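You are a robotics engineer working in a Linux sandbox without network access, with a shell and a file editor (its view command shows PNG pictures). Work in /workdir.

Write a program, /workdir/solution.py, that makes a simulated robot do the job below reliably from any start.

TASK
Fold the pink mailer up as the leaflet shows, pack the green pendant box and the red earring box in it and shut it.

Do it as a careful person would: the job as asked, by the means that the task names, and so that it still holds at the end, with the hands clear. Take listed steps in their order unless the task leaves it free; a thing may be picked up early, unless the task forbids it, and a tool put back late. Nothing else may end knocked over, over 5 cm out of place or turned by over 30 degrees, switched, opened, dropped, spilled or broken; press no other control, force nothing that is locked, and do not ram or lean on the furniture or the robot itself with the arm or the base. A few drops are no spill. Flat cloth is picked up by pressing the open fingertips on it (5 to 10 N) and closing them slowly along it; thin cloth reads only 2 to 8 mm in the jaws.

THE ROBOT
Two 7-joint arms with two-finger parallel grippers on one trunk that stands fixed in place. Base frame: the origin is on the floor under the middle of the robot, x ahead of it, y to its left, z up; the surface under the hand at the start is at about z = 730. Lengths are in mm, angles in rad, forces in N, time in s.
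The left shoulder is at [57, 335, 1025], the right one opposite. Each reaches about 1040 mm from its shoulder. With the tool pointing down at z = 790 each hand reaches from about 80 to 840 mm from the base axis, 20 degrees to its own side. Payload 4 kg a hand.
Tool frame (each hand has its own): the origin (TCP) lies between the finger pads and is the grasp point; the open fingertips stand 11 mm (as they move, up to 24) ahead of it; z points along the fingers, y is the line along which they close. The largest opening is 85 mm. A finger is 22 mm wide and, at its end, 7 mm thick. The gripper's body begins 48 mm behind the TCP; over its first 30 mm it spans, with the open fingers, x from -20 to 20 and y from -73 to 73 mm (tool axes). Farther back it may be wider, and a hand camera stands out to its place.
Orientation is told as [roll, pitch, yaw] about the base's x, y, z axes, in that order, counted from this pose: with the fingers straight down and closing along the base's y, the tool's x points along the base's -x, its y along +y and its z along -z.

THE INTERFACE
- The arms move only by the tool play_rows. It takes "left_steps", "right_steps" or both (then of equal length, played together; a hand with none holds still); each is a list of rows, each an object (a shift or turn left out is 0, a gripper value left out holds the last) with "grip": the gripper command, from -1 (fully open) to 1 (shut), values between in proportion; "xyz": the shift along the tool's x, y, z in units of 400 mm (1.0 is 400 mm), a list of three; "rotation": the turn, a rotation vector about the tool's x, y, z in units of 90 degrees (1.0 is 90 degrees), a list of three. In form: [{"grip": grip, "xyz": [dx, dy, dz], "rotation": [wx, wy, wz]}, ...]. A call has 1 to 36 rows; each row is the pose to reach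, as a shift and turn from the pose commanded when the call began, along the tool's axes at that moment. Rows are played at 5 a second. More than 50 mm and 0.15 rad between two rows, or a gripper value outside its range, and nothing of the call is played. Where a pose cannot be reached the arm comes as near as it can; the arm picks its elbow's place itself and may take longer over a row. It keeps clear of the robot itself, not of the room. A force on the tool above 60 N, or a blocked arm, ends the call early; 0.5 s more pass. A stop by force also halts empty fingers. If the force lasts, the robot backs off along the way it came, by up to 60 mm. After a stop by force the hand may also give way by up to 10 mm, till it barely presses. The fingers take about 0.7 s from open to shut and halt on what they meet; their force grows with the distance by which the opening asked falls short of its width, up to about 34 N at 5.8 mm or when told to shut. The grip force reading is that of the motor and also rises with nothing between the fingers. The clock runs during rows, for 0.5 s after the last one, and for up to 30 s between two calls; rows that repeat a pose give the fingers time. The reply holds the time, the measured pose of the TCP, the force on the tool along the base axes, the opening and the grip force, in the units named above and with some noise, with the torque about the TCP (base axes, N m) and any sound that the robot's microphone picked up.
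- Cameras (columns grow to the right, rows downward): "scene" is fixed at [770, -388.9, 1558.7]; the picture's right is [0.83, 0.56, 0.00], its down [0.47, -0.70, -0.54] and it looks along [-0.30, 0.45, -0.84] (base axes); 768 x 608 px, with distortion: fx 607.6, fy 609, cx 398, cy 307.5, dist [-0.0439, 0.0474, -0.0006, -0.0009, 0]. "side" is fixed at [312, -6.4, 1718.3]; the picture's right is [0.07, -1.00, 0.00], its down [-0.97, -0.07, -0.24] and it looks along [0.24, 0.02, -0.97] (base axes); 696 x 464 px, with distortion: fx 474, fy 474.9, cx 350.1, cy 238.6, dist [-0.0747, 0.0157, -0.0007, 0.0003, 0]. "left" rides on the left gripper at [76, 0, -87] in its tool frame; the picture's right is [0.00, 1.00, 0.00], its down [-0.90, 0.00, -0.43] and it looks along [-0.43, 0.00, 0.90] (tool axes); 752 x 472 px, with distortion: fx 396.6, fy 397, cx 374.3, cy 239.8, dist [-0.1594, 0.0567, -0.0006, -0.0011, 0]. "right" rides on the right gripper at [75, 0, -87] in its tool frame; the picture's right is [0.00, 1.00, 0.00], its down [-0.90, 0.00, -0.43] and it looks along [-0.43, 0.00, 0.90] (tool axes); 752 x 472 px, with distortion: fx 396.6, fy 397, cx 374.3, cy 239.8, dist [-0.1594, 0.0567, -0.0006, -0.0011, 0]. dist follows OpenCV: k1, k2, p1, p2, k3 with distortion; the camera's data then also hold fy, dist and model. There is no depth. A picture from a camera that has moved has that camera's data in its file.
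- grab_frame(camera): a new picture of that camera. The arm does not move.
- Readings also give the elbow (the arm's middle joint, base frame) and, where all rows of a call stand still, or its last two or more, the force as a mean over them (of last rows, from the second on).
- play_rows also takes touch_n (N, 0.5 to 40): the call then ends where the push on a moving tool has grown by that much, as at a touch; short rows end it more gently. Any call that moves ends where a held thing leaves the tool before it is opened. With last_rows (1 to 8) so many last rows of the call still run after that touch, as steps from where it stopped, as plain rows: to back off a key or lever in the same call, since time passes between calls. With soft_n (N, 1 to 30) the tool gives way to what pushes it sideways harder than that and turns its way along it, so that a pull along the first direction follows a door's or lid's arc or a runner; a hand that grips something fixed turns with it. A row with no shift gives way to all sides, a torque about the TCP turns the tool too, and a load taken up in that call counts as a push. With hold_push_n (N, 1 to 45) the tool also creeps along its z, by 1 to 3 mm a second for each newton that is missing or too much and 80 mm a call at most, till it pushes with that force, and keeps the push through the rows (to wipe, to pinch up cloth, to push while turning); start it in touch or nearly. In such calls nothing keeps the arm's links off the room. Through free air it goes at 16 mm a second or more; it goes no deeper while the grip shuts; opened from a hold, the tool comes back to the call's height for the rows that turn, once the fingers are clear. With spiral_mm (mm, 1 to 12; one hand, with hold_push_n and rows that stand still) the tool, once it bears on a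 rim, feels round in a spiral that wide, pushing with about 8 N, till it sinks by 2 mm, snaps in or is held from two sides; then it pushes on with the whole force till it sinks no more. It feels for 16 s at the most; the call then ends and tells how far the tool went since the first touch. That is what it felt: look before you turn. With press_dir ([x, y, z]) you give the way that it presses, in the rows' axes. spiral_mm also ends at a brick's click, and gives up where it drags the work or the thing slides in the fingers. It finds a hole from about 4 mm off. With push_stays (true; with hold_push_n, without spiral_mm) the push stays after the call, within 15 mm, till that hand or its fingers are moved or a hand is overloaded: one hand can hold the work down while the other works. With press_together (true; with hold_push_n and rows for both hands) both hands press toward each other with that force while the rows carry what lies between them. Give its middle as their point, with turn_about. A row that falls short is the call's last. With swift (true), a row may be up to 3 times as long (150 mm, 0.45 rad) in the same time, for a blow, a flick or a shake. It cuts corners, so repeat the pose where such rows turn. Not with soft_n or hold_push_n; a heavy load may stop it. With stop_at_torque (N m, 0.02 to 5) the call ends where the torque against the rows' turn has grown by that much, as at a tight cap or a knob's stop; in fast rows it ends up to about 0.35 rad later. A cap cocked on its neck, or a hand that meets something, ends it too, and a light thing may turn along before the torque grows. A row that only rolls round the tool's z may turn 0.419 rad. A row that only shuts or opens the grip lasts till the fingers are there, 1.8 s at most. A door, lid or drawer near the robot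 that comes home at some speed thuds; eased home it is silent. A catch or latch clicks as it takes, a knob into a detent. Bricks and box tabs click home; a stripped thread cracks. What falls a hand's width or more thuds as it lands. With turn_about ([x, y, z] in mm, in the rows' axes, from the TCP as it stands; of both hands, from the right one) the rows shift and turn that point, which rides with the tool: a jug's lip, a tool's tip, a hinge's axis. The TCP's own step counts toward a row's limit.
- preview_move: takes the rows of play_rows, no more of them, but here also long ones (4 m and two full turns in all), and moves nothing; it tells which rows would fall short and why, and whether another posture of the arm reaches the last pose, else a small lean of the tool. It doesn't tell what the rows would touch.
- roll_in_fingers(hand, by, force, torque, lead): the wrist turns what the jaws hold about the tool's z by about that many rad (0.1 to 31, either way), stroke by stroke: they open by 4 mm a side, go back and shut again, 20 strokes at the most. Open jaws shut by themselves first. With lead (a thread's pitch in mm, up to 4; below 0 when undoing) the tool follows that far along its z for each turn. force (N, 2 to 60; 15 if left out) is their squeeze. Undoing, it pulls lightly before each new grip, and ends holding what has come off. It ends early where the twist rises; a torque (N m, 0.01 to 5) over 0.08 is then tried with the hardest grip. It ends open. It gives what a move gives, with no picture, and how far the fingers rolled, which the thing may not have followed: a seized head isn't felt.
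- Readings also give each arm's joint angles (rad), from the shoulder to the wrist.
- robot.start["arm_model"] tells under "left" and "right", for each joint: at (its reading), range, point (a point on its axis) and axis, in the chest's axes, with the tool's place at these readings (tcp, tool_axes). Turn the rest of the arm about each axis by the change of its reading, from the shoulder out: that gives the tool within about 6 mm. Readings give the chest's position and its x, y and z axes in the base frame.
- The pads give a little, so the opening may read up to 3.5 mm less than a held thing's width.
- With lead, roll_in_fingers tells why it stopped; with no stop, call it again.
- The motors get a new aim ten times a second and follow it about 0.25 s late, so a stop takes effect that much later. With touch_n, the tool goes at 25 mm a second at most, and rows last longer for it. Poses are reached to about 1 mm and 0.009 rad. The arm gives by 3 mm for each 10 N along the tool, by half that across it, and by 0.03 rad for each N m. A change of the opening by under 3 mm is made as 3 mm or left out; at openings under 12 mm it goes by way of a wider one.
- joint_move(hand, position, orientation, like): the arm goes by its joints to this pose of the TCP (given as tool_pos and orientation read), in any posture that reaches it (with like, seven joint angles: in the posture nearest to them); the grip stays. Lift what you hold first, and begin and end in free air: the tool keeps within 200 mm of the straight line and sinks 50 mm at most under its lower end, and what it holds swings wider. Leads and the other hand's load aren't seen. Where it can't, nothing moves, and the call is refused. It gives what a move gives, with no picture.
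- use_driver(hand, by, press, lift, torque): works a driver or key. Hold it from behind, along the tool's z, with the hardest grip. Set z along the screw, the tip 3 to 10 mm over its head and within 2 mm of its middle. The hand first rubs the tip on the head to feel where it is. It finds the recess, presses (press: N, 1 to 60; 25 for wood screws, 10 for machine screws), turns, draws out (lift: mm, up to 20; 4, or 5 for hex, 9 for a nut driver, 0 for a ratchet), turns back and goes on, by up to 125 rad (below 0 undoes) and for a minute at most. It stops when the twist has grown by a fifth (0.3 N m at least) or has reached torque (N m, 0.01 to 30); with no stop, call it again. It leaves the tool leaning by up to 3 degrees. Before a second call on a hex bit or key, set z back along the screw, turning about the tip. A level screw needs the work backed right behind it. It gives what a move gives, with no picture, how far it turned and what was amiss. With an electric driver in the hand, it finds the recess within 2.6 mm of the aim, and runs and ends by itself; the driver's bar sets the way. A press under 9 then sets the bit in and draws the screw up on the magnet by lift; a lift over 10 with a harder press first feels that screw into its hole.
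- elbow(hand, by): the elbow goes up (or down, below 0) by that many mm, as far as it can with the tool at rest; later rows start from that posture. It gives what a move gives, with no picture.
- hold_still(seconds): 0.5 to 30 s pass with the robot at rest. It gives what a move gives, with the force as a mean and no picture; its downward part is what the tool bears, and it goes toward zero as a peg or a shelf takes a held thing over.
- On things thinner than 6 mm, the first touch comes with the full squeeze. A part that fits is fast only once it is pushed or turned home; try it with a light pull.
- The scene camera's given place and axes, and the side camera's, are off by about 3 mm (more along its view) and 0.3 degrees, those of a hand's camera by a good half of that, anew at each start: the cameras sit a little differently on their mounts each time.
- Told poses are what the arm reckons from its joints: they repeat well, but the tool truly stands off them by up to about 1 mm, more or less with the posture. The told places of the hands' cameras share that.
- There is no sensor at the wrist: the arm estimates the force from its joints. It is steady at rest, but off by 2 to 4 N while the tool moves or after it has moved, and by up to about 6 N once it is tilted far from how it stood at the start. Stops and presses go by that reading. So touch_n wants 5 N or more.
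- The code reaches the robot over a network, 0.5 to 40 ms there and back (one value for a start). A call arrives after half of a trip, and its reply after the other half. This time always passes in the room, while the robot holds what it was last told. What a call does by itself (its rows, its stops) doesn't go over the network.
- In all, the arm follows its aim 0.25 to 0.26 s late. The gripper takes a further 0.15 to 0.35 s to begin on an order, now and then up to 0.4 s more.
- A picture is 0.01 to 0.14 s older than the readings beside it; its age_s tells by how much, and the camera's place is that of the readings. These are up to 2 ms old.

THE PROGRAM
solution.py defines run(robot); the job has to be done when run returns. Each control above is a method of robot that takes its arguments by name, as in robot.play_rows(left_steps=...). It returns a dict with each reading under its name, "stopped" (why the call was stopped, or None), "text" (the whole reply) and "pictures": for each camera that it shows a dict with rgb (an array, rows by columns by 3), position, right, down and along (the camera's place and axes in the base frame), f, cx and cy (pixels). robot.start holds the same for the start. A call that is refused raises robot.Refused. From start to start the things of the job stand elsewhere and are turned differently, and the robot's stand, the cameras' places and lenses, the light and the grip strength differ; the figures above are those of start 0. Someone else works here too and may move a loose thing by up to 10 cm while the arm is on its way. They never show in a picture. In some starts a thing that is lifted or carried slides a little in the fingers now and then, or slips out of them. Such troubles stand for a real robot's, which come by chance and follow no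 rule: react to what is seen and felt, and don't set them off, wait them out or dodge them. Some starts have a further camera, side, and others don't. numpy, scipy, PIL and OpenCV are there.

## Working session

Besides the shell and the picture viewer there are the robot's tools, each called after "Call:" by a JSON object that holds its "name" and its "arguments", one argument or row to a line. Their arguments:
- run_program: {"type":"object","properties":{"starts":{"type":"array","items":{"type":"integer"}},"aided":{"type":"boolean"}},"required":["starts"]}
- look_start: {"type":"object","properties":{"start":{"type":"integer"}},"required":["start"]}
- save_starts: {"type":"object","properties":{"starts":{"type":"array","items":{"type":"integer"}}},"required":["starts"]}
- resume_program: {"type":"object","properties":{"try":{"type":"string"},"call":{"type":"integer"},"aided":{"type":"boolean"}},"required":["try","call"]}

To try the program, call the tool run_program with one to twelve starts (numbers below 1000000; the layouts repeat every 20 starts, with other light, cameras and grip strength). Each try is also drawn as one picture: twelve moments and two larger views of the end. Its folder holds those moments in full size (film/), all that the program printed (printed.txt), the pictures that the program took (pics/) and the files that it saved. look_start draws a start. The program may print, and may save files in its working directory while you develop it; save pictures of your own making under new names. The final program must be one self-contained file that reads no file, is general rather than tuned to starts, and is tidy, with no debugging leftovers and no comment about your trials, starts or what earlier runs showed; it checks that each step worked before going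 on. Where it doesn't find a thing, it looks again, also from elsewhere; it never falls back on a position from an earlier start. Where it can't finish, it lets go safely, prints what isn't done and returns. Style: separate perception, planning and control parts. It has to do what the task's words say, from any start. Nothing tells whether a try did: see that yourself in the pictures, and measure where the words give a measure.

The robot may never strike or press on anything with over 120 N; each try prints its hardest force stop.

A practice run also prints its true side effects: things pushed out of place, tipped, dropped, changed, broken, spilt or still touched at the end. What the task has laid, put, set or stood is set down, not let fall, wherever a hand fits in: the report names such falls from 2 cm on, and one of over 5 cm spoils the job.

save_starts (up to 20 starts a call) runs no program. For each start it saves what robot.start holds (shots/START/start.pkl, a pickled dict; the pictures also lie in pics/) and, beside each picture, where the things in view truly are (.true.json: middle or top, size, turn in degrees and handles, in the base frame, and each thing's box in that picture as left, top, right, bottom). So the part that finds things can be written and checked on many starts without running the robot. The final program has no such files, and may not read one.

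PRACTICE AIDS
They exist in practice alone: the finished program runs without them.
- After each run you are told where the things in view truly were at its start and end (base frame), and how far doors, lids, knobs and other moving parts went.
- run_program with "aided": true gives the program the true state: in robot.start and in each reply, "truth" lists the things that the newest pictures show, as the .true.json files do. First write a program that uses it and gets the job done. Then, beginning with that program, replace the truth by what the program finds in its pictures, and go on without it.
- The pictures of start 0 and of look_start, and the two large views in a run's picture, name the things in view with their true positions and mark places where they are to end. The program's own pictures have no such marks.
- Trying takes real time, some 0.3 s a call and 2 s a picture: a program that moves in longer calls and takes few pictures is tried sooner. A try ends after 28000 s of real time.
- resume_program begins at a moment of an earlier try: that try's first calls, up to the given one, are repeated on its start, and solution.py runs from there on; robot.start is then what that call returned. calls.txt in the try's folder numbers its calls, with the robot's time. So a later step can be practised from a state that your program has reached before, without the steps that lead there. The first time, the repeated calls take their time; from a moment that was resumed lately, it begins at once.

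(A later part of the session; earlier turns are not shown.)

```bash
cd /workdir/dev && cat a_head.py b_pose.py && cat dry.py
```

```text
"""Folds a card mailer, packs two small boxes into it and shuts it.

Lengths are in mm, angles in degrees, forces in N. All work is done in the bench frame: x to the robot's
right, y away from it, z up from the table. The mailer's own frame has the same axes when it lies square
with its lid away from the robot, and its origin under the middle of its floor. A thing's state is a dict
of its place (x, y, yaw) and of how far each of its panels is folded.
"""
import re
from collections import defaultdict, namedtuple
from functools import partial

import cv2
import numpy as np
from scipy import ndimage
from scipy.spatial.transform import Rotation

TABLE_HEIGHT = 730.0
TO_BENCH = np.array([[0.0, -1.0, 0.0], [1.0, 0.0, 0.0], [0.0, 0.0, 1.0]])
LEFT, RIGHT = "left", "right"
OTHER = {LEFT: RIGHT, RIGHT: LEFT}
SIGN = {LEFT: -1, RIGHT: 1}
PLACE = ("x", "y", "yaw")


class Mishap(Exception):
    """Something that spoils one go at a step, which can then be begun anew."""


class Trouble(Exception):
    """Something that keeps the job from going on."""


def vec(*values):
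    return np.array(values, float)


def cos(degrees):
    return np.cos(np.radians(degrees))


def sin(degrees):
    return np.sin(np.radians(degrees))


def unit(vectors):
    return vectors / np.maximum(np.linalg.norm(vectors, axis=-1, keepdims=True), 1e-9)


def turn(axis, degrees):
    """The rotation by so many degrees about a unit axis."""
    x, y, z = axis
    cross = np.array([[0.0, -z, y], [z, 0.0, -x], [-y, x, 0.0]])
    return np.eye(3) + sin(degrees) * cross + (1 - cos(degrees)) * cross @ cross


def spin(degrees):
    return turn((0, 0, 1), degrees)


def from_base(point):
    return TO_BENCH @ np.asarray(point, float) - vec(0, 0, TABLE_HEIGHT)


def state_at(place, angles=()):
    return defaultdict(float, {**dict(angles), **dict(zip(PLACE, place))})


def place_of(state):
    return vec(*(state[name] for name in PLACE))


# ---------------------------------------------------------------- planning: hand poses and reach

DOWN = np.array([[0.0, -1.0, 0.0], [-1.0, 0.0, 0.0], [0.0, 0.0, -1.0]])
FULL_OPENING = 85.0
MIDDLE_TWIST = 137.0
SHOULDER = {LEFT: vec(-335, 57, 295), RIGHT: vec(335, 57, 295)}


def tip_reach(opening):
    """How far the fingertips stand ahead of the TCP."""
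    return np.sqrt(57.15 ** 2 - (opening / 2 - 5.7) ** 2) - 32.9


def leaning(lean):
    size = np.hypot(*lean)
    return turn((-lean[1] / size, lean[0] / size, 0), size) if size > 1e-6 else np.eye(3)


class Pose:
    """A hand's pose, told by the point between its fingertips.

    twist: the turn about the fingers; at 0 they close along x and the camera is on the robot's side.
    lean: the way (x, y) in which the hand's body leans from upright, as long as the angle.
    opening: the gap between the fingers; with squeeze they are told to shut on a thing that wide.
    """

    def __init__(self, tip, twist, lean=(0, 0), opening=0.0, squeeze=False):
        self.tip, self.twist, self.lean = vec(*tip), float(twist), vec(*lean)
        self.opening, self.squeeze = float(opening), squeeze

    @property
    def axes(self):
        return leaning(self.lean) @ spin(self.twist) @ DOWN

    @property
    def tcp(self):
        return self.tip - self.axes[:, 2] * tip_reach(self.opening)

    def but(self, **changes):
        return Pose(**{**vars(self), **changes})

    def turned_to(self, axes):
        body = -axes[:, 2]
        lean = unit(body[:2]) * np.degrees(np.arctan2(np.hypot(*body[:2]), body[2]))
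        upright = leaning(lean).T @ axes @ DOWN.T
        twist = np.degrees(np.arctan2(upright[1, 0], upright[0, 0]))
        return self.but(twist=nearest_turn(twist, self.twist), lean=lean)

    def swung(self, degrees):
        """Turned about the line along which the fingers close."""
        return self.turned_to(self.axes @ turn((0, 1, 0), degrees))

    def shifted(self, x=0.0, y=0.0, z=0.0):
        return self.but(tip=self.tip + vec(x, y, z))

    def at_height(self, z):
        return self.but(tip=(*self.tip[:2], z))

    def backed(self, distance):
        return self.but(tip=self.tip - distance * self.axes[:, 2])

    def mirrored(self, sign):
        """The right hand's pose as it is for sign 1, the left hand's counterpart for sign -1."""
        return self.but(tip=self.tip * (sign, 1, 1), twist=self.twist * sign, lean=self.lean * (sign, 1))

    def toward(self, other, share):
        def mix(name):
            return getattr(self, name) * (1 - share) + getattr(other, name) * share
        return Pose(mix("tip"), mix("twist"), mix("lean"), mix("opening"), other.squeeze)


def nearest_turn(angle, middle):
    return (angle - middle + 180) % 360 - 180 + middle


def in_range(hand, twist):
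    """The same twist within the turns that this hand's wrist can make."""
    return nearest_turn(twist, -MIDDLE_TWIST * SIGN[hand])


def placed(hand, pose, place):
    """A pose in the frame of a thing at the place (x, y, yaw) as that hand's pose in the bench frame."""
    x, y, yaw = place
    turned = spin(yaw)
    return pose.but(tip=turned @ pose.tip + vec(x, y, 0), twist=in_range(hand, pose.twist + yaw),
                    lean=turned[:2, :2] @ pose.lean)


def reach_margin(hand, pose):
    """How far the pose is from where the arm is stretched or doubled up, or the hand meets the robot's stand."""
    distance = np.linalg.norm(pose.tcp - 310 * pose.axes[:, 2] - SHOULDER[hand])
    return min(distance - 240, 735 - distance, (pose.tcp - 110 * pose.axes[:, 2])[1] - 185)


def easiest(options, poses_of):
    """The first option for which all (hand, pose) are well within reach, or else the one nearest to that."""
    return max(options, key=lambda option: min(35, *(reach_margin(hand, pose) for hand, pose in poses_of(option))))

"""kinematic dry run over the layouts: reach, joint limits, clearances"""
from sim import *
import pickle,geo,inspect
from scipy.spatial.transform import Rotation as Rot
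G=load(); globals().update(G)
L=pickle.load(open('layouts.pkl','rb')); TB=TO_BENCH; ZT=vec(0,0,730)
def tp(t): return vec(-t['centre'][1],t['centre'][0],(t['yaw']+270)%360-180)
SHIRT=pickle.load(open('shirts.pkl','rb'))
def where():
    return '/'.join(f'{f.function}:{f.lineno}' for f in inspect.stack(0)[::-1] if f.filename=='sol' and f.function not in('do','perform','call','play','move','move_both','follow','run'))
class Fake:
    class Refused(Exception): pass
    def __init__(s,i):
        s.i=i; s.warn={}; s.t=0; s.n=0; st=pickle.load(open(f'../shots/{i}/start.pkl','rb')); s.arm={h:geo.Arm(h,i) for h in SIGN}; s.w={h:85. for h in SIGN}; s.held=3
        s.cmd={h:(from_base(st[h+'_tool_pos']),DOWN) for h in SIGN}; s.start=s.read(); s.sx,s.sy=SHIRT[i]
    def read(s):
        r={'stopped':None,'text':'','pictures':{}}
        for h,(p,R) in s.cmd.items(): r[h+'_tool_pos']=TB.T@(p+ZT); r[h+'_orientation']=Rot.from_matrix(TB.T@R@geo.R0).as_euler('xyz'); r[h+'_width']=s.w[h]; r[h+'_ft_force']=np.zeros(3); r[h+'_joint angles']=s.arm[h].q
        return r
    def note(s,k,v,low=True):
        k=(k,s.wh)
        if k not in s.warn or (v<s.warn[k])==low: s.warn[k]=round(float(v),2)
    def play_rows(s,left_steps=None,right_steps=None,**kw):
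        S={h:v for h,v in(('left',left_steps),('right',right_steps)) if v}; c0=dict(s.cmd); s.wh=where(); s.t+=.5; s.n+=1
        for i in range(len(list(S.values())[0])):
            s.t+=.2
            for h,v in S.items():
                p,R=c0[h]; g=(p+R@np.array(v[i]['xyz'])*400,R@Rot.from_rotvec(np.array(v[i]['rotation'])*np.pi/2).as_matrix())
                s.w[h]=(1-v[i]['grip'])*42.5 if v[i]['grip']<1 else (s.w[h] if 'pick' not in s.wh and 'pack' in s.wh or 'park' in s.wh and 'pick' not in s.wh else s.held)
                dp=np.linalg.norm(g[0]-s.cmd[h][0]); rv=Rot.from_matrix(g[1].T@s.cmd[h][1]).as_rotvec(); da=np.linalg.norm(rv)
                if dp>50 or da>(.419 if dp<.01 and abs(rv[2])>.9999*da else .15): s.note('ROW',max(dp/50,da/.15),False)
                s.cmd[h]=g; a=s.arm[h]; e,mg=a.ik(TB.T@(g[0]+ZT),TB.T@g[1])
                if e>1: s.note(h[0]+' IK',e,False)
                if mg.min()<.03: s.note(f'{h[0]} j{mg.argmin()+1}',mg.min())
                d=np.linalg.norm(a.P[5]-a.P[1])
                if d>725: s.note(h[0]+' stretch',d,False)
            if i%2: continue
            W={h:geo.world_pts((*s.cmd[h],5*round(s.w[h]/5)))[0][::7] for h in SIGN}
            if np.linalg.norm(s.cmd['left'][0]-s.cmd['right'][0])<330:
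                g=geo.cKDTree(W['left']).query(W['right'],distance_upper_bound=40)[0].min()
                if g<18: s.note('hands',g)
            for h in S:
                P=W[h]; bx=lambda x0,x1,y0,y1,z0,z1:np.linalg.norm(np.maximum(np.maximum(vec(x0,y0,z0)-P,P-vec(x1,y1,z1)),0),axis=1).min()
                e=s.sy-215; k=P[:,2]<275
                for n,g in(('plate',bx(-400,400,-100,130,150,166)),('tray',bx(s.sx-925,s.sx-659,s.sy-183,s.sy+217,0,40)),('shirt',bx(s.sx-88,s.sx+88,s.sy-85,s.sy+85,0,40)),
                           ('leaflet',((e+461+P[k,2]*.362-P[k,1])*.94).min() if k.any() else 99)):
                    if g<20: s.note(h[0]+' '+n,g)
        return s.read()
    def hold_still(s,seconds): s.t+=seconds; return s.read()
class DryHands(Hands):
    def press(s,hand,force): s.unloaded[hand]=s.aim[hand]; s.robot.t+=3
    def push_along(s,hand,poses,d,f): s.play({hand:poses})
    def call(s,b,o):
        s.clicks+=1
        for h,p in b.items():
            if p[-1].squeeze: s.robot.held=p[-1].opening
            else: s.robot.held=0
        r=Hands.call(s,b,o)
        for h,p in b.items(): s.robot.w[h]=p[-1].opening
        s.reading=s.robot.read(); return r
class DryEyes:
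    fixed=[]
    def __init__(s,i): s.T=L[i]; s.sx,s.sy=SHIRT[i]
    def first_pictures(s): return []
    def take(s,*c): return []
    def search_mailer(s,*a): return state_at(tp(s.T['pink mailer']))
    def calibrate(s,b,p): return b
    def follow_mailer(s,st,p,h): return st
    def has_moved(s,*a): return False
    def find_box(s,box,p,c,r): return tp(s.T[box.name]) if r>200 else c
    def clutter(s,*a):
        X,Y=MAP_X,MAP_Y; return ((Y<s.sy-215)|(Y>s.sy+246)|(X<s.sx-659)|(abs(X-s.sx)<88)&(abs(Y-s.sy)<85)).astype(float)
for i in map(int,sys.argv[1:]):
    r=Fake(i); j=Job(DryHands(r),DryEyes(i)); log=[]
    def wrap(n):
        f=getattr(j,n)
        def g(*a):
            v=f(*a); log.append((n,v) if n[1]=='i' else (a[0].name[:3],np.round(j.boxes[a[0]][:2]))); return v
        setattr(j,n,g)
    wrap('park'); wrap('pinch_front_wall')
    try: j.do()
    except Trouble as t: print('TROUBLE',t)
    print(i,tp(L[i]['pink mailer']),'A',j.flat_place[:2],'B',j.folding_place[:2],f't{r.t:.0f} n{r.n}',log)
    K={}
    for (k,w),v in r.warn.items():
        if 'j7' in k or 'tray' in k and v>17 or 'shirt' in k and v>12 or k=='hands' and 'crease' in w and v>7: continue
        K.setdefault(k,[]).append((v,w))
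    for k,l in list(K.items())[:7]: print('    ',k,len(l),[f"{v} {w[-60:] if 'IK' in k else w.split('/')[0]}" for v,w in l[:3]])
```

```bash
cd /workdir/dev && cat c_plan.py
```

```text
# ---------------------------------------------------------------- planning: where to work

BLANK_ROOM = ((-220, 220, -55, 55), (-128, 128, -85, 205), (-68, 68, 0, 280))
FLAT_ROOM = ((-240, 240, 0, 70), (-130, 130, 0, 260))
FOLDING_ROOM = ((-255, 255, -32, 90), (-130, 130, 0, 200))
HANDS_ROOM = ((-262, 262, -85, 60), (-190, 190, 0, 100), (-150, 150, 0, 190))
BOX_ROOM = ((-50, 50, -45, 45),)


def within(rooms, x, y, margin=0.0):
    """Whether (x, y) lies in one of the rooms, each a place and rectangles (left, right, near, far) about it."""
    inside = False
    for (middle_x, middle_y, yaw), rectangles in rooms:
        across, along = np.tensordot(spin(-yaw)[:2, :2], [x - middle_x, y - middle_y], 1)
        for left, right, near, far in rectangles:
            inside = inside | (left - margin < across) & (across < right + margin) & (near - margin < along) & (along < far + margin)
    return inside


def free_place(clutter, room, cost):
    """The cheapest place on the map that has the room free around it, and some more if it can be had."""
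    x, y = np.meshgrid(*[np.arange(-55, 56) * CELL] * 2)
    weights = sum(weight * within([((0, 0, 0), room)], x, y, margin) for margin, weight in ((0, 1), (15, 0.3), (30, 0.1), (55, 0.02)))
    overlap = cv2.filter2D(clutter, -1, weights)
    best = np.argmin(cost + 12 * overlap)
    return vec(MAP_X.flat[best], MAP_Y.flat[best], 0)


def work_places(clutter):
    """Where the blank is to lie while its lid is still flat, and where it is folded after that."""
    folding = free_place(clutter, FOLDING_ROOM, np.hypot(MAP_X + 30, MAP_Y - 414 + 0.05 * MAP_X))
    return free_place(clutter, FLAT_ROOM, np.hypot(MAP_X - folding[0], MAP_Y - 380)), folding


def rooms_needed(mailer, flat_place, folding_place):
    """The parts of the table that the mailer and the hands will still take up."""
    rooms = [(folding_place, HANDS_ROOM)]
    if mailer["back wall"] < 45:
        rooms += [(place, BLANK_ROOM) for place in np.linspace(place_of(mailer), flat_place, 6)]
    return rooms


def parking_place(clutter, rooms, place, others):
    """A free place to the right of the mailer for a box that is in the way of the folding."""
    barred = within(rooms, MAP_X, MAP_Y, 65) | within([(other, BOX_ROOM) for other in others], MAP_X, MAP_Y, 40)
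    barred |= (MAP_X < rooms[0][0][0]) | (np.hypot(MAP_X - SHOULDER[RIGHT][0], MAP_Y - SHOULDER[RIGHT][1]) > 690)
    return free_place(clutter, BOX_ROOM, np.hypot(MAP_X - place[0], MAP_Y - place[1]) + 1000 * barred)


# ---------------------------------------------------------------- planning: the hands' ways
# They are told in the mailer's frame and for the right hand; the left one takes their mirror images.

HALF_FINGER = 11.0
WALL_HINGE, WALL = 54.0, 64.0
SIDE_HINGE, SIDE, SIDE_Y = 83.0, 65.2, -4.0
LID_HINGE, LID, WING_HINGE = vec(55.4, 66.3), 104.6, 71.5
UPRIGHT, OVERBEND = 91.5, 157.0
OVER_WALLS, CARRYING_HEIGHT = 100.0, 54.0


def lookout(twist=-30.0):
    """From here the hand's camera sees the whole mailer."""
    return Pose((127, -24, 292), twist, (26, -1), FULL_OPENING)


def aside():
    """Where a hand waits and watches while the other one works."""
    return Pose((240, -24, 270), -50, (35, -1), FULL_OPENING)


def edge_lifts(hinge, length):
    """Two ways of an upright finger's face, as (distance from the floor's middle, height). On the first it
    is pushed against the edge of a flat panel and takes it up by friction, far enough to leave it ajar.
    On the second it meets the edge from lower down and stays under it."""
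    first = [(hinge + 3 + length * cos(angle), length * sin(angle)) for angle in [0] * 6 + list(range(3, 37, 3))]
    second = [(hinge + length + 8, 0), (hinge + length - 6, 0)]
    return first, second + [(hinge + (length - 6) * cos(angle), length * sin(angle) - 12) for angle in (18, 26, 34, 42)]


def on_wall(angle, radius=50.0):
    """(distance from the floor's middle, height) of a point on the outside of a wall folded that far."""
    return (WALL_HINGE + radius * cos(angle) + CARD / 2 * sin(angle),
            CARD / 2 + radius * sin(angle) - CARD / 2 * cos(angle))


def face_at(way_in, x, along, height, lean=0.0, side_lean=0.0):
    """Shut fingers outside the front (way_in 1) or the back (-1) wall, with their leading corner there."""
    pose = Pose((x, -way_in * along, height), -180, (side_lean, -way_in * lean))
    return pose.but(tip=pose.tip - way_in * HALF_FINGER * pose.axes[:, 0])


def front_lifting_ways(side_lean):
    """The ways that take up the front wall's edge and that fold the wall."""
    first, second = ([face_at(1, -26, along, height + 7 * abs(sin(side_lean)), side_lean=side_lean) for along, height in way]
                     for way in edge_lifts(WALL_HINGE, WALL))
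    away = side_lean + 12 if side_lean < 0 else max(side_lean, 12)
    push = [face_at(1, -26, 84, 36, side_lean=(side_lean + away) / 2), face_at(1, -26, 68, 44, side_lean=away)]
    fold = push + [face_at(1, -26, *on_wall(angle), side_lean=away) for angle in (90, 104, 118)]
    return first, second, fold


def blank_hold():
    return Pose((38, 32, 5), -180, (32, 6))


def front_pinch(floor, wall, swing, sunk=0.0):
    """The hand on the front wall, with the floor raised about its back edge and the wall at that angle to
    the table. It is swung toward its own side by so much."""
    hinge = vec(WALL_HINGE, CARD / 2) + (2 * WALL_HINGE - sunk) * vec(-cos(floor), sin(floor))
    y, z = hinge + 33 * vec(-cos(wall), sin(wall))
    return Pose((30, y, z), -90, (0, wall - 90), CARD, squeeze=True).swung(swing)


def tipping_ways(swing):
    """The pinching hand's ways that tip the floor up over the held lid, that ease it back and lay it down."""
    def way(*steps):
        return [front_pinch(floor, wall, swing, sunk) for floor, wall, sunk in steps]
    over = way((15, 85, 0), (30, 92, 0), (45, 99, 0.5), (60, 106, 1), (75, 112, 1.5), (90, 116, 2), (102, 118, 2), (115, 120, 2))
    down = way(*[(floor, 110, 0) for floor in (52, 39, 26, 13, 0, 0, 0, 0, 0, 0)], (0, 96, 0), (0, 84, 0))
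    return over, over[-2:3:-1] + way((66, 110, 0)), down


def lid_hold():
    return Pose((50, 190, 5), -180, (30, 4))


def side_hold():
    """Open fingertips on the flat side, outside the sweep of the ears."""
    return Pose((143, 0, 8), -270, (27, 0), 76)


def overbending_way(way_in, side_lean, last):
    """The way that folds the front (way_in 1) or the back (-1) wall far beyond upright."""
    leans = (0,) * 7 if way_in > 0 else (32, 32, 28, 20, 12, 5, 0)
    way = [face_at(way_in, -45, *on_wall(angle), lean=lean, side_lean=side_lean)
           for angle, lean in zip((52, 75, 90, 105, 120, 135, last), leans)]
    return way if way_in > 0 else way[2:]


def behind_flap(wall, side_lean):
    """The fingers behind the end of the lid's flap, which lies in line with the back wall at that angle."""
    lean, (along, height) = np.interp(wall, (60, 96), (-10, 32)), on_wall(wall, 226)
    inward = 24 * min(sin(lean) / cos(lean), cos(wall) / sin(wall))
    return face_at(-1, -45, along - inward, height - 24, lean, side_lean)


def ways_to_walls(side_lean, back_wall):
    """The ways from above to the outside of the front wall, to behind the leaning lid, from there down to
    the back wall, and out again. The lid is set upright by its end, so that nothing catches its edge."""
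    def way(way_in, *steps):
        return [face_at(way_in, -45, *step, side_lean=side_lean) for step in steps]
    arc = [behind_flap(wall, side_lean) for wall in np.linspace(back_wall - 9, 96, 7)]
    return (way(1, (120, OVER_WALLS), (120, 30)),
            way(-1, (-50, 255)) + [arc[0].at_height(255), arc[0]],
            arc + way(-1, (44, 110, 32)),
            way(-1, (90, 60, 28), (130, 80, 25), (165, 200, 0)) + [Pose((140, 110, 265), -180, (26, -10))])


def floor_hold_way():
    """The way of shut fingers onto the floor. They lean away from the other side and keep off the lid."""
    return [Pose((36, y, z), -270, (14, -1)) for y, z in ((-24, OVER_WALLS), (-24, 40), (-7, 4))]


def squaring_way():
    """The way under the wing to the end of the back wall, which is pushed upright."""
    return [Pose((x, y, z), 0, (48, 14)) for x, y, z in ((155, 94, 30), (70, 94, 40), (70, 61, 40))]


def ear_way(way_in, last):
    """The way round the hinge of the front (way_in 1) or the back (-1) ear."""
    way = []
    for angle in np.linspace(-20, last, 11):
        x, y = vec(80, -56) + 33 * vec(cos(angle), sin(angle))
        x, y = vec(x, y) + np.hypot(7 * sin(angle), 12 * cos(angle)) * vec(sin(angle), -cos(angle))
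        swing = np.interp(angle, (20, 150), (4, 8) if way_in > 0 else (0, 12))
        way.append(Pose((x, way_in * y, 14), 0, (48, way_in * swing)))
    return way


def side_lifting_ways():
    """The ways that take up the flat side's end, that raise the whole side and that leave it."""
    def face(x, z):
        return Pose((x + HALF_FINGER, 0, z), -90)
    first, second = ([face(*point) for point in way] for way in edge_lifts(152, 65))
    arc = [face(SIDE_HINGE + 104 * cos(angle), 104 * sin(angle)) for angle in (36, 48, 60, 72, 84, 93)]
    return first, second, [face(183, 47)] + arc, [arc[3], face(190, 100), face(204, 140).but(lean=(15, 0))]


def strip_clamp(outer, lean, opening=CARD, out=3.0, push=0.0):
    """The hand over the narrow strip between the outer and the inner wall, with the outer one raised that far."""
    x, z = vec(SIDE_HINGE, CARD / 2) + (SIDE - push) * vec(cos(outer), sin(outer)) + out * vec(sin(lean), cos(lean))
    return Pose((x, SIDE_Y, z), 0, (lean, -2), opening, squeeze=opening == CARD)


def straddle(inner, outer):
    """The hand with its pads' ends at these two points (x, z)."""
    across = vec(*inner) - vec(*outer)
    x, z = (vec(*inner) + vec(*outer)) / 2
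    return Pose((x, SIDE_Y, z), 0, (np.degrees(np.arctan2(across[1], -across[0])), -3), np.linalg.norm(across))


def rolling_way():
    """The way from outside the half-raised side until the fingers hang on both sides of it."""
    return [straddle(inner, outer) for inner, outer in (
        ((150, 88), (173, 49)), ((100, 84), (122, 44)), ((78, 92), (100, 52)), ((60, 92), (84.5, 54)),
        ((42, 78), (84.5, 46)), ((42, 52), (84.5, 36)), ((48, 36), (84.5, 30)), ((52, 22), (84.3, 22)),
        ((52, 10), (84.3, 10)))]


def side_squeeze(opening, height=10.0):
    """The hand round the rolled side, with its outer pad flat on the outer wall."""
    return Pose((84.3 - opening / 2, SIDE_Y, height), 0, (0, -3), opening, squeeze=opening < 10)


def over_side():
    return Pose((175, SIDE_Y, 125), 0, (30, -3), 45)


def wall_hold():
    """The hand on the upright front wall, leaning away from the other side."""
    return Pose((36, -WALL_HINGE, 34), -270, (15, 0), CARD, squeeze=True)


def box_grip(box, lean):
    """The hand round a box, in the box's own frame."""
    return Pose((0, 0, 7), 0, (0, -lean), box.width, squeeze=True)


def grip_turn(box, place, clutter):
    """The yaw at which the right hand has most room to take a box."""
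    def crowding(yaw):
        return clutter[within([((*place[:2], yaw), ((-90, 90, -25, 25),))], MAP_X, MAP_Y)].sum() + abs(yaw) / 30

    period = 90 if box.width == box.length else 180
    return min([yaw for yaw in place[2] % period + np.arange(-360, 90, period) if -135 <= yaw < 45], key=crowding)


def box_berth(grip, side):
    """That grip with the box on the mailer's floor, on the left (side -1) or the right (1). The hand is
    tilted toward the middle so that its links pass over the side wall."""
    tilt = 13
    tilted = grip.turned_to(turn((0, 1, 0), -tilt * side) @ grip.axes)
    return tilted.but(tip=(33.5 * side, 3, CARD + grip.opening / 2 * sin(tilt) + grip.tip[2]))


def along_lid(lid, distance, flap=None, beyond=0.0):
    """(y, z) on the outside of the lid, raised that far, or of the flap, folded that far."""
    point = LID_HINGE + distance * vec(-cos(lid), sin(lid))
    slope = lid if flap is None else lid - flap
    return point + beyond * vec(-cos(slope), sin(slope)) + CARD / 2 * vec(sin(slope), cos(slope))


def lid_clamp(opening=CARD):
    """The hand on the upright lid, reaching in over the flat wing."""
    y, z = along_lid(UPRIGHT, 51) - vec(CARD / 2, 0)
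    return Pose((55, y, z), -270, (48, 1), opening, squeeze=opening == CARD)


def flap_way(last):
    """The way over the top of the upright lid, folding the flap."""
    way = []
    for angle in np.linspace(-14, last, 10):
        normal = vec(sin(UPRIGHT - angle), cos(UPRIGHT - angle))
        y, z = along_lid(UPRIGHT, LID, angle, 40) + 6.8 * abs(normal[0]) * normal
        way.append(Pose((0, y, z + 4), -90, (20, 0)))
    return way


def wing_way(give, last):
    """The way round the wing's hinge. The lid gives way to the push by that much."""
    way = []
    for angle in np.linspace(-22, last, 10):
        x, y = vec(WING_HINGE, 56.8) + 38 * vec(cos(angle), -sin(angle))
        x, y = vec(x, y) + (2 + np.hypot(5 * sin(angle), 7 * cos(angle))) * vec(sin(angle), cos(angle))
        y += give * np.interp(angle, (0, 40, 80, 140), (0, -0.7, 0, 1))
        way.append(Pose((x, y, 110), -90, (62, np.interp(angle, (40, 160), (0, -22)))))
    return way


def load_hold_way():
    """The way under the flap onto the box that lies on the hand's side of the mailer."""
    return [Pose(tip, -270, (4, lean)) for tip, lean in (
        ((150, -55, 90), 0), ((32, -50, 82), -10), ((32, -24, 74), -12), ((32, -14, 45), -12), ((32, -5, 26), -12))]


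def backstop():
    """Shut fingers against the back wall."""
    return Pose((0, 66, 36), -180, (35, 28))


def lid_straddle(lid, flap, beyond=36.0):
    """The hand with its front pad's end on the flap. Once the lid is low the other one bears on it."""
    opening = 48.0
    lean = max(0.0, np.degrees(np.arcsin((beyond * sin(flap) + CARD / 2) / opening)) - lid)
    y, z = along_lid(lid, LID, flap, beyond) + opening / 2 * vec(cos(lean), sin(lean))
    return Pose((8, y, z), -270, (6, -lean), opening)


def lid_press(lid, lean, opening):
    """The hand with its back finger's end on the lid and the other finger clear of the flap."""
    y, z = along_lid(lid, 52) - opening / 2 * vec(cos(lean), sin(lean))
    return Pose((8, y, z), -270, (6, -lean), opening)


def shutting_ways(lid):
    """The ways that lower the lid from that angle, that tuck the flap in, and that press the lid home."""
    lower = [lid_straddle(angle, 80) for angle in np.linspace(lid - 1.5, min(62, lid - 2), 4)]
    tuck = [lid_straddle(*step) for step in ((52, 90), (46, 106), (40, 120), (33, 124), (26, 122), (20, 116), (14, 116, 24))]
    return lower, tuck, [lid_press(*step) for step in ((11, 9, 62), (7, 5, 75), (2, 0, 85), (-4, -4, 85))]
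```

```bash
cd /workdir/dev && cat d_ctl.py p_eyes.py
```

```text
# ---------------------------------------------------------------- control

ROWS_PER_CALL = 36
ARM_GIVE = 0.5
LIGHT_TOUCH = 28.0


class Hands:
    """Moves the two hands along poses in the bench frame and keeps their readings."""

    def __init__(self, robot):
        self.robot = robot
        self.reading = robot.start
        self.aim = {hand: self.measured(hand) for hand in SIGN}
        self.unloaded = {}
        self.clicks = 0

    def measured(self, hand):
        turned = Rotation.from_euler("xyz", self.reading[hand + "_orientation"]).as_matrix()
        axes, opening = TO_BENCH @ turned @ np.diag([-1.0, 1.0, -1.0]), self.opening(hand)
        tip = from_base(self.reading[hand + "_tool_pos"]) + axes[:, 2] * tip_reach(opening)
        rough_twist = SIGN[hand] * (np.degrees(self.reading[hand + "_joint angles"][6]) - MIDDLE_TWIST)
        return Pose(tip, rough_twist, opening=opening).turned_to(axes)

    def opening(self, hand):
        return float(np.clip(self.reading[hand + "_width"], 0, FULL_OPENING))

    def force(self, hand):
        return TO_BENCH @ np.asarray(self.reading[hand + "_ft_force"], float)

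    def reached(self, hand):
        """The hand's aim, moved to where the hand is."""
        aim, real = self.aim[hand], self.measured(hand)
        tip = real.tcp + real.axes[:, 2] * tip_reach(aim.opening)
        return real.but(tip=tip, opening=aim.opening, squeeze=aim.squeeze)

    def resync(self, hand):
        self.aim[hand] = self.reached(hand)

    def settle(self):
        """With both hands in free air, makes up for any offset that they have from their aims."""
        goals = dict(self.aim)
        for hand, goal in goals.items():
            real = self.reached(hand)
            if np.linalg.norm(real.tip - goal.tip) > 2 or np.abs(real.axes - goal.axes).max() > sin(1):
                self.resync(hand)
        if any(self.aim[hand] is not goal for hand, goal in goals.items()):
            self.move_both({hand: [goal] for hand, goal in goals.items()})

    def rows(self, hand, poses):
        tcp, axes = self.aim[hand].tcp, self.aim[hand].axes
        return [{"xyz": (axes.T @ (pose.tcp - tcp) / 400).tolist(),
                 "rotation": (Rotation.from_matrix(axes.T @ pose.axes).as_rotvec() / (np.pi / 2)).tolist(),
                 "grip": 1.0 if pose.squeeze else float(np.clip(1 - 2 * pose.opening / FULL_OPENING, -1, 1))}
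                for pose in poses]

    def call(self, batch, options):
        """One call of the robot; tells why it was stopped, or None."""
        steps = {hand + "_steps": self.rows(hand, poses) for hand, poses in batch.items()}
        try:
            self.reading = self.robot.play_rows(**steps, **options)
        except self.robot.Refused as refusal:
            raise Mishap(f"a move was refused ({refusal})") from refusal
        self.clicks += sum(line.count("click") for line in self.reading["text"].splitlines() if line.startswith("heard"))
        self.aim.update({hand: poses[-1] for hand, poses in batch.items()})
        if self.reading["stopped"]:
            for hand in SIGN:
                self.resync(hand)
        for hand in batch:
            if "hold_push_n" in options or hand + " hand out of reach" in self.reading["text"]:
                self.resync(hand)
        return self.reading["stopped"]

    def play(self, poses, carrying=False, firm=False, **options):
        """Plays equally long lists of poses, one for each moving hand. Card that shifts in the fingers ends
        nothing, unless a thing is being carried, and a touch that was asked for just ends the move. Only
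        a firm move may end with more than a light touch."""
        size = min(ROWS_PER_CALL, len(next(iter(poses.values()))))
        bearing = {hand: [self.aim[hand]] for hand in self.unloaded if hand not in poses}
        stopped = self.call({hand: some[:size] for hand, some in poses.items()}, options)
        if stopped and "as much as was asked" in stopped:
            return
        if stopped and (carrying or "left the tool" not in stopped):
            raise Mishap(stopped.split(";")[0])
        if stopped:
            size = int(re.search(r"row (\d+)", stopped + " row 1")[1]) - 1
            if bearing:
                self.move_both(bearing, pace=10, firm=True)
        elif "hold_push_n" not in options and any(np.linalg.norm(self.aim[hand].tip - some[size - 1].tip) > 25 for hand, some in poses.items()):
            raise Mishap("a pose is out of reach")
        if not firm and any(np.linalg.norm(self.force(hand)) > LIGHT_TOUCH for hand in poses):
            raise Mishap("a hand met something")
        rest = {hand: some[size:] for hand, some in poses.items() if some[size:]}
        if rest:
            self.move_both(rest, carrying=carrying, firm=firm, **options)

    def move_both(self, ways, pace=45.0, turning=8.0, **options):
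        """Takes each hand through its list of poses, in step, by at most pace mm and turning degrees a row."""
        last = {hand: self.aim[hand] for hand in ways}
        poses = {hand: [] for hand in ways}
        for index in range(max(len(way) for way in ways.values())):
            goal = {hand: way[min(index, len(way) - 1)] for hand, way in ways.items()}
            count = max(rows_between(last[hand], goal[hand], pace, turning) for hand in ways)
            for hand in ways:
                poses[hand] += [last[hand].toward(goal[hand], (row + 1) / count) for row in range(count)]
            last = goal
        self.play(poses, **options)

    def move(self, hand, *way, **options):
        self.move_both({hand: way}, **options)

    def press(self, hand, force):
        """From just over a surface, bears on it with that force and with next to none along it."""
        self.unloaded[hand] = self.aim[hand]
        wanted = self.force(hand) + vec(0, 0, force)
        shift = vec(*unit((SHOULDER[hand] - self.aim[hand].tip)[:2]) * 0.11 * force, -2 - 0.38 * force)
        for _ in range(4):
            self.move(hand, *[self.aim[hand].shifted(*shift)] * 2, pace=8, firm=True)
            shift = (self.force(hand) - wanted) * ARM_GIVE
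            if np.linalg.norm(shift) < 2:
                break

    def drag(self, hand, distance):
        """Takes a pressing hand away from the robot."""
        self.unloaded[hand] = self.unloaded[hand].shifted(y=distance)
        self.move(hand, self.aim[hand].shifted(y=distance), pace=8, firm=True)

    def ease(self, hand):
        """Ends a press."""
        self.move(hand, *[self.unloaded.pop(hand)] * 2, pace=14)

    def push_along(self, hand, poses, direction, force):
        """Follows poses while pushing that way with a steady force, then backs off."""
        self.play({hand: poses}, hold_push_n=force, press_dir=(self.aim[hand].axes.T @ direction).tolist())
        self.move(hand, self.aim[hand].shifted(*-direction * (ARM_GIVE * force + 12)), pace=10)
        self.resync(hand)

    def back_out(self, hand):
        """Lets go of what the hand presses or holds, setting a box down first, and draws it back."""
        self.unloaded.pop(hand, None)
        self.move(hand, self.reached(hand), pace=15, firm=True)
        if self.aim[hand].squeeze and self.opening(hand) > 30:
            self.move(hand, self.aim[hand].at_height(3), touch_n=5, firm=True)
        pose = self.aim[hand]
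        free = pose.but(opening=min(self.opening(hand) + 14, FULL_OPENING), squeeze=False) if pose.squeeze else pose
        self.move(hand, free, free, free.backed(np.clip(260 - free.tip[2], 0, 70)), pace=15)

    def wait(self, seconds):
        self.reading = self.robot.hold_still(seconds=seconds)


def rows_between(start, end, pace, turning):
    shift, tilt = np.linalg.norm(end.tip - start.tip), np.linalg.norm(end.lean - start.lean)
    twist, spread = abs(end.twist - start.twist), abs(end.opening - start.opening)
    if shift + tilt + spread < 1e-6:
        return max(1, int(np.ceil(twist / 22)))
    angle = np.hypot(twist + tilt * np.radians(np.linalg.norm(start.lean + end.lean)) / 4 * (twist > 0), tilt)
    swing = (shift + 24 * np.radians(tilt) + spread / 5) / 48
    return max(1, int(np.ceil(max(shift / pace, swing, angle / turning) - 1e-6)))


SIGHTED = 0.55
CELL = 6.0
MAP_X, MAP_Y = np.meshgrid(np.arange(-620, 520, CELL), np.arange(140, 920, CELL))


class Eyes:
    """Takes pictures and finds the mailer, the boxes and the free table in them."""

    def __init__(self, robot):
        self.robot = robot
        self.fixed = [camera for camera in robot.start["pictures"] if camera not in SIGN]
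        self.offsets = defaultdict(lambda: np.zeros(6))

    def first_pictures(self):
        return [Picture(camera, data) for camera, data in self.robot.start["pictures"].items()]

    def take(self, *cameras):
        return [Picture(camera, self.robot.grab_frame(camera=camera)["pictures"][camera]) for camera in cameras]

    def search_mailer(self, state, pictures, reach, turning):
        """The state moved to where the pictures show most of the mailer's colour."""
        fit, points = Fit(MAILER, state, pictures, self.offsets), MAILER.skin(state_at((0, 0, 0), state), 20)
        yaws = state["yaw"] + np.arange(-turning, turning, 5)
        fit.search(points, np.full(len(points), 1 / len(points)), place_of(state), reach, yaws, 7)
        return fit.state

    def calibrate(self, blank, pictures):
        """Learns the hand cameras' offsets from several views of the flat blank; gives its state, or None
        if the views disagree."""
        fit = Fit(MAILER, blank, pictures, self.offsets).refine().refine(cameras=list(SIGN), widths=(6, 3, 3))
        if min(Fit(MAILER, fit.state, [picture], fit.offsets).support() for picture in pictures) < SIGHTED:
            return None
        self.offsets = fit.offsets
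        return fit.state

    def follow_mailer(self, state, pictures, hinges):
        """The mailer's state, starting from the expected one; these hinges may have any fold up to the one
        given for each. None if the mailer isn't seen."""
        freedom = {name: 15 if name in hinges else 4 for name in list(MAILER.panels)[1:]}

        def settled(first):
            fit = Fit(MAILER, first, pictures, self.offsets).refine(freedom)
            for hinge, most in hinges.items():
                fit.scan(hinge, np.arange(-8, most, 4))
            return fit.refine(freedom, widths=(6, 4, 3))

        fit = settled(state)
        if fit.support() < 0.7:
            fit = max(fit, settled(self.search_mailer(fit.state, pictures, 150, 45)), key=Fit.support)
        return fit.state if fit.support() > SIGHTED else None

    def has_moved(self, state, pictures):
        """Whether close views, which may show little of the mailer, speak against this state."""
        fit = Fit(MAILER, state, pictures, self.offsets)
        if len(fit.strengths()) < 25:
            return False
        fit.refine({name: 3 for name in list(MAILER.panels)[1:]}, widths=(24, 12, 6, 4))
        return fit.support() < 0.45 or (np.abs(place_of(fit.state) - place_of(state)) > (6, 6, 3.5)).any()

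    def find_box(self, box, pictures, centre, reach):
        """The box's place, or None. Only the hands' pictures tell it exactly."""
        fit = Fit(box, box.state((0, 0, 0)), pictures, self.offsets)
        likeness = fit.search(*box.probes(), centre, reach, range(-90, 90, 10), 4)
        rough, fit.pictures = place_of(fit.state), [picture for picture in pictures if picture.camera in SIGN]
        distance = min(np.linalg.norm(picture.eye[:2] - rough[:2]) / 2 + picture.eye[2] for picture in fit.pictures)
        if likeness > 0.25 and fit.refine(widths=(int(4500 / distance), int(2200 / distance), 5, 3)).support() > 0.4:
            return place_of(fit.state)
        return rough if likeness > 0.55 and len(fit.pictures) < len(pictures) else None

    def clutter(self, pictures, blank, boxes):
        """A map of the bench: 1 where most pictures show something else than bare table, the blank or a
        box, a little where none shows anything."""
        points = np.dstack([MAP_X, MAP_Y, 0 * MAP_X])
        seen = np.array([picture.read("not table", picture.pixels(points, self.offsets)) for picture in pictures])
        views = np.isfinite(seen).sum(axis=0)
        clutter = np.where(views, np.nansum(seen, axis=0) > 0.55 * views, 0.1)
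        covered = MAILER.panel_at((points - vec(blank["x"], blank["y"], 0)) @ spin(blank["yaw"])) >= 0
        for x, y, _ in boxes:
            covered |= np.hypot(MAP_X - x, MAP_Y - y) < 50
        clutter = np.where(ndimage.binary_dilation(covered, iterations=2), 0, clutter)
        return ndimage.grey_closing(ndimage.grey_opening(clutter, 3), 7)
```

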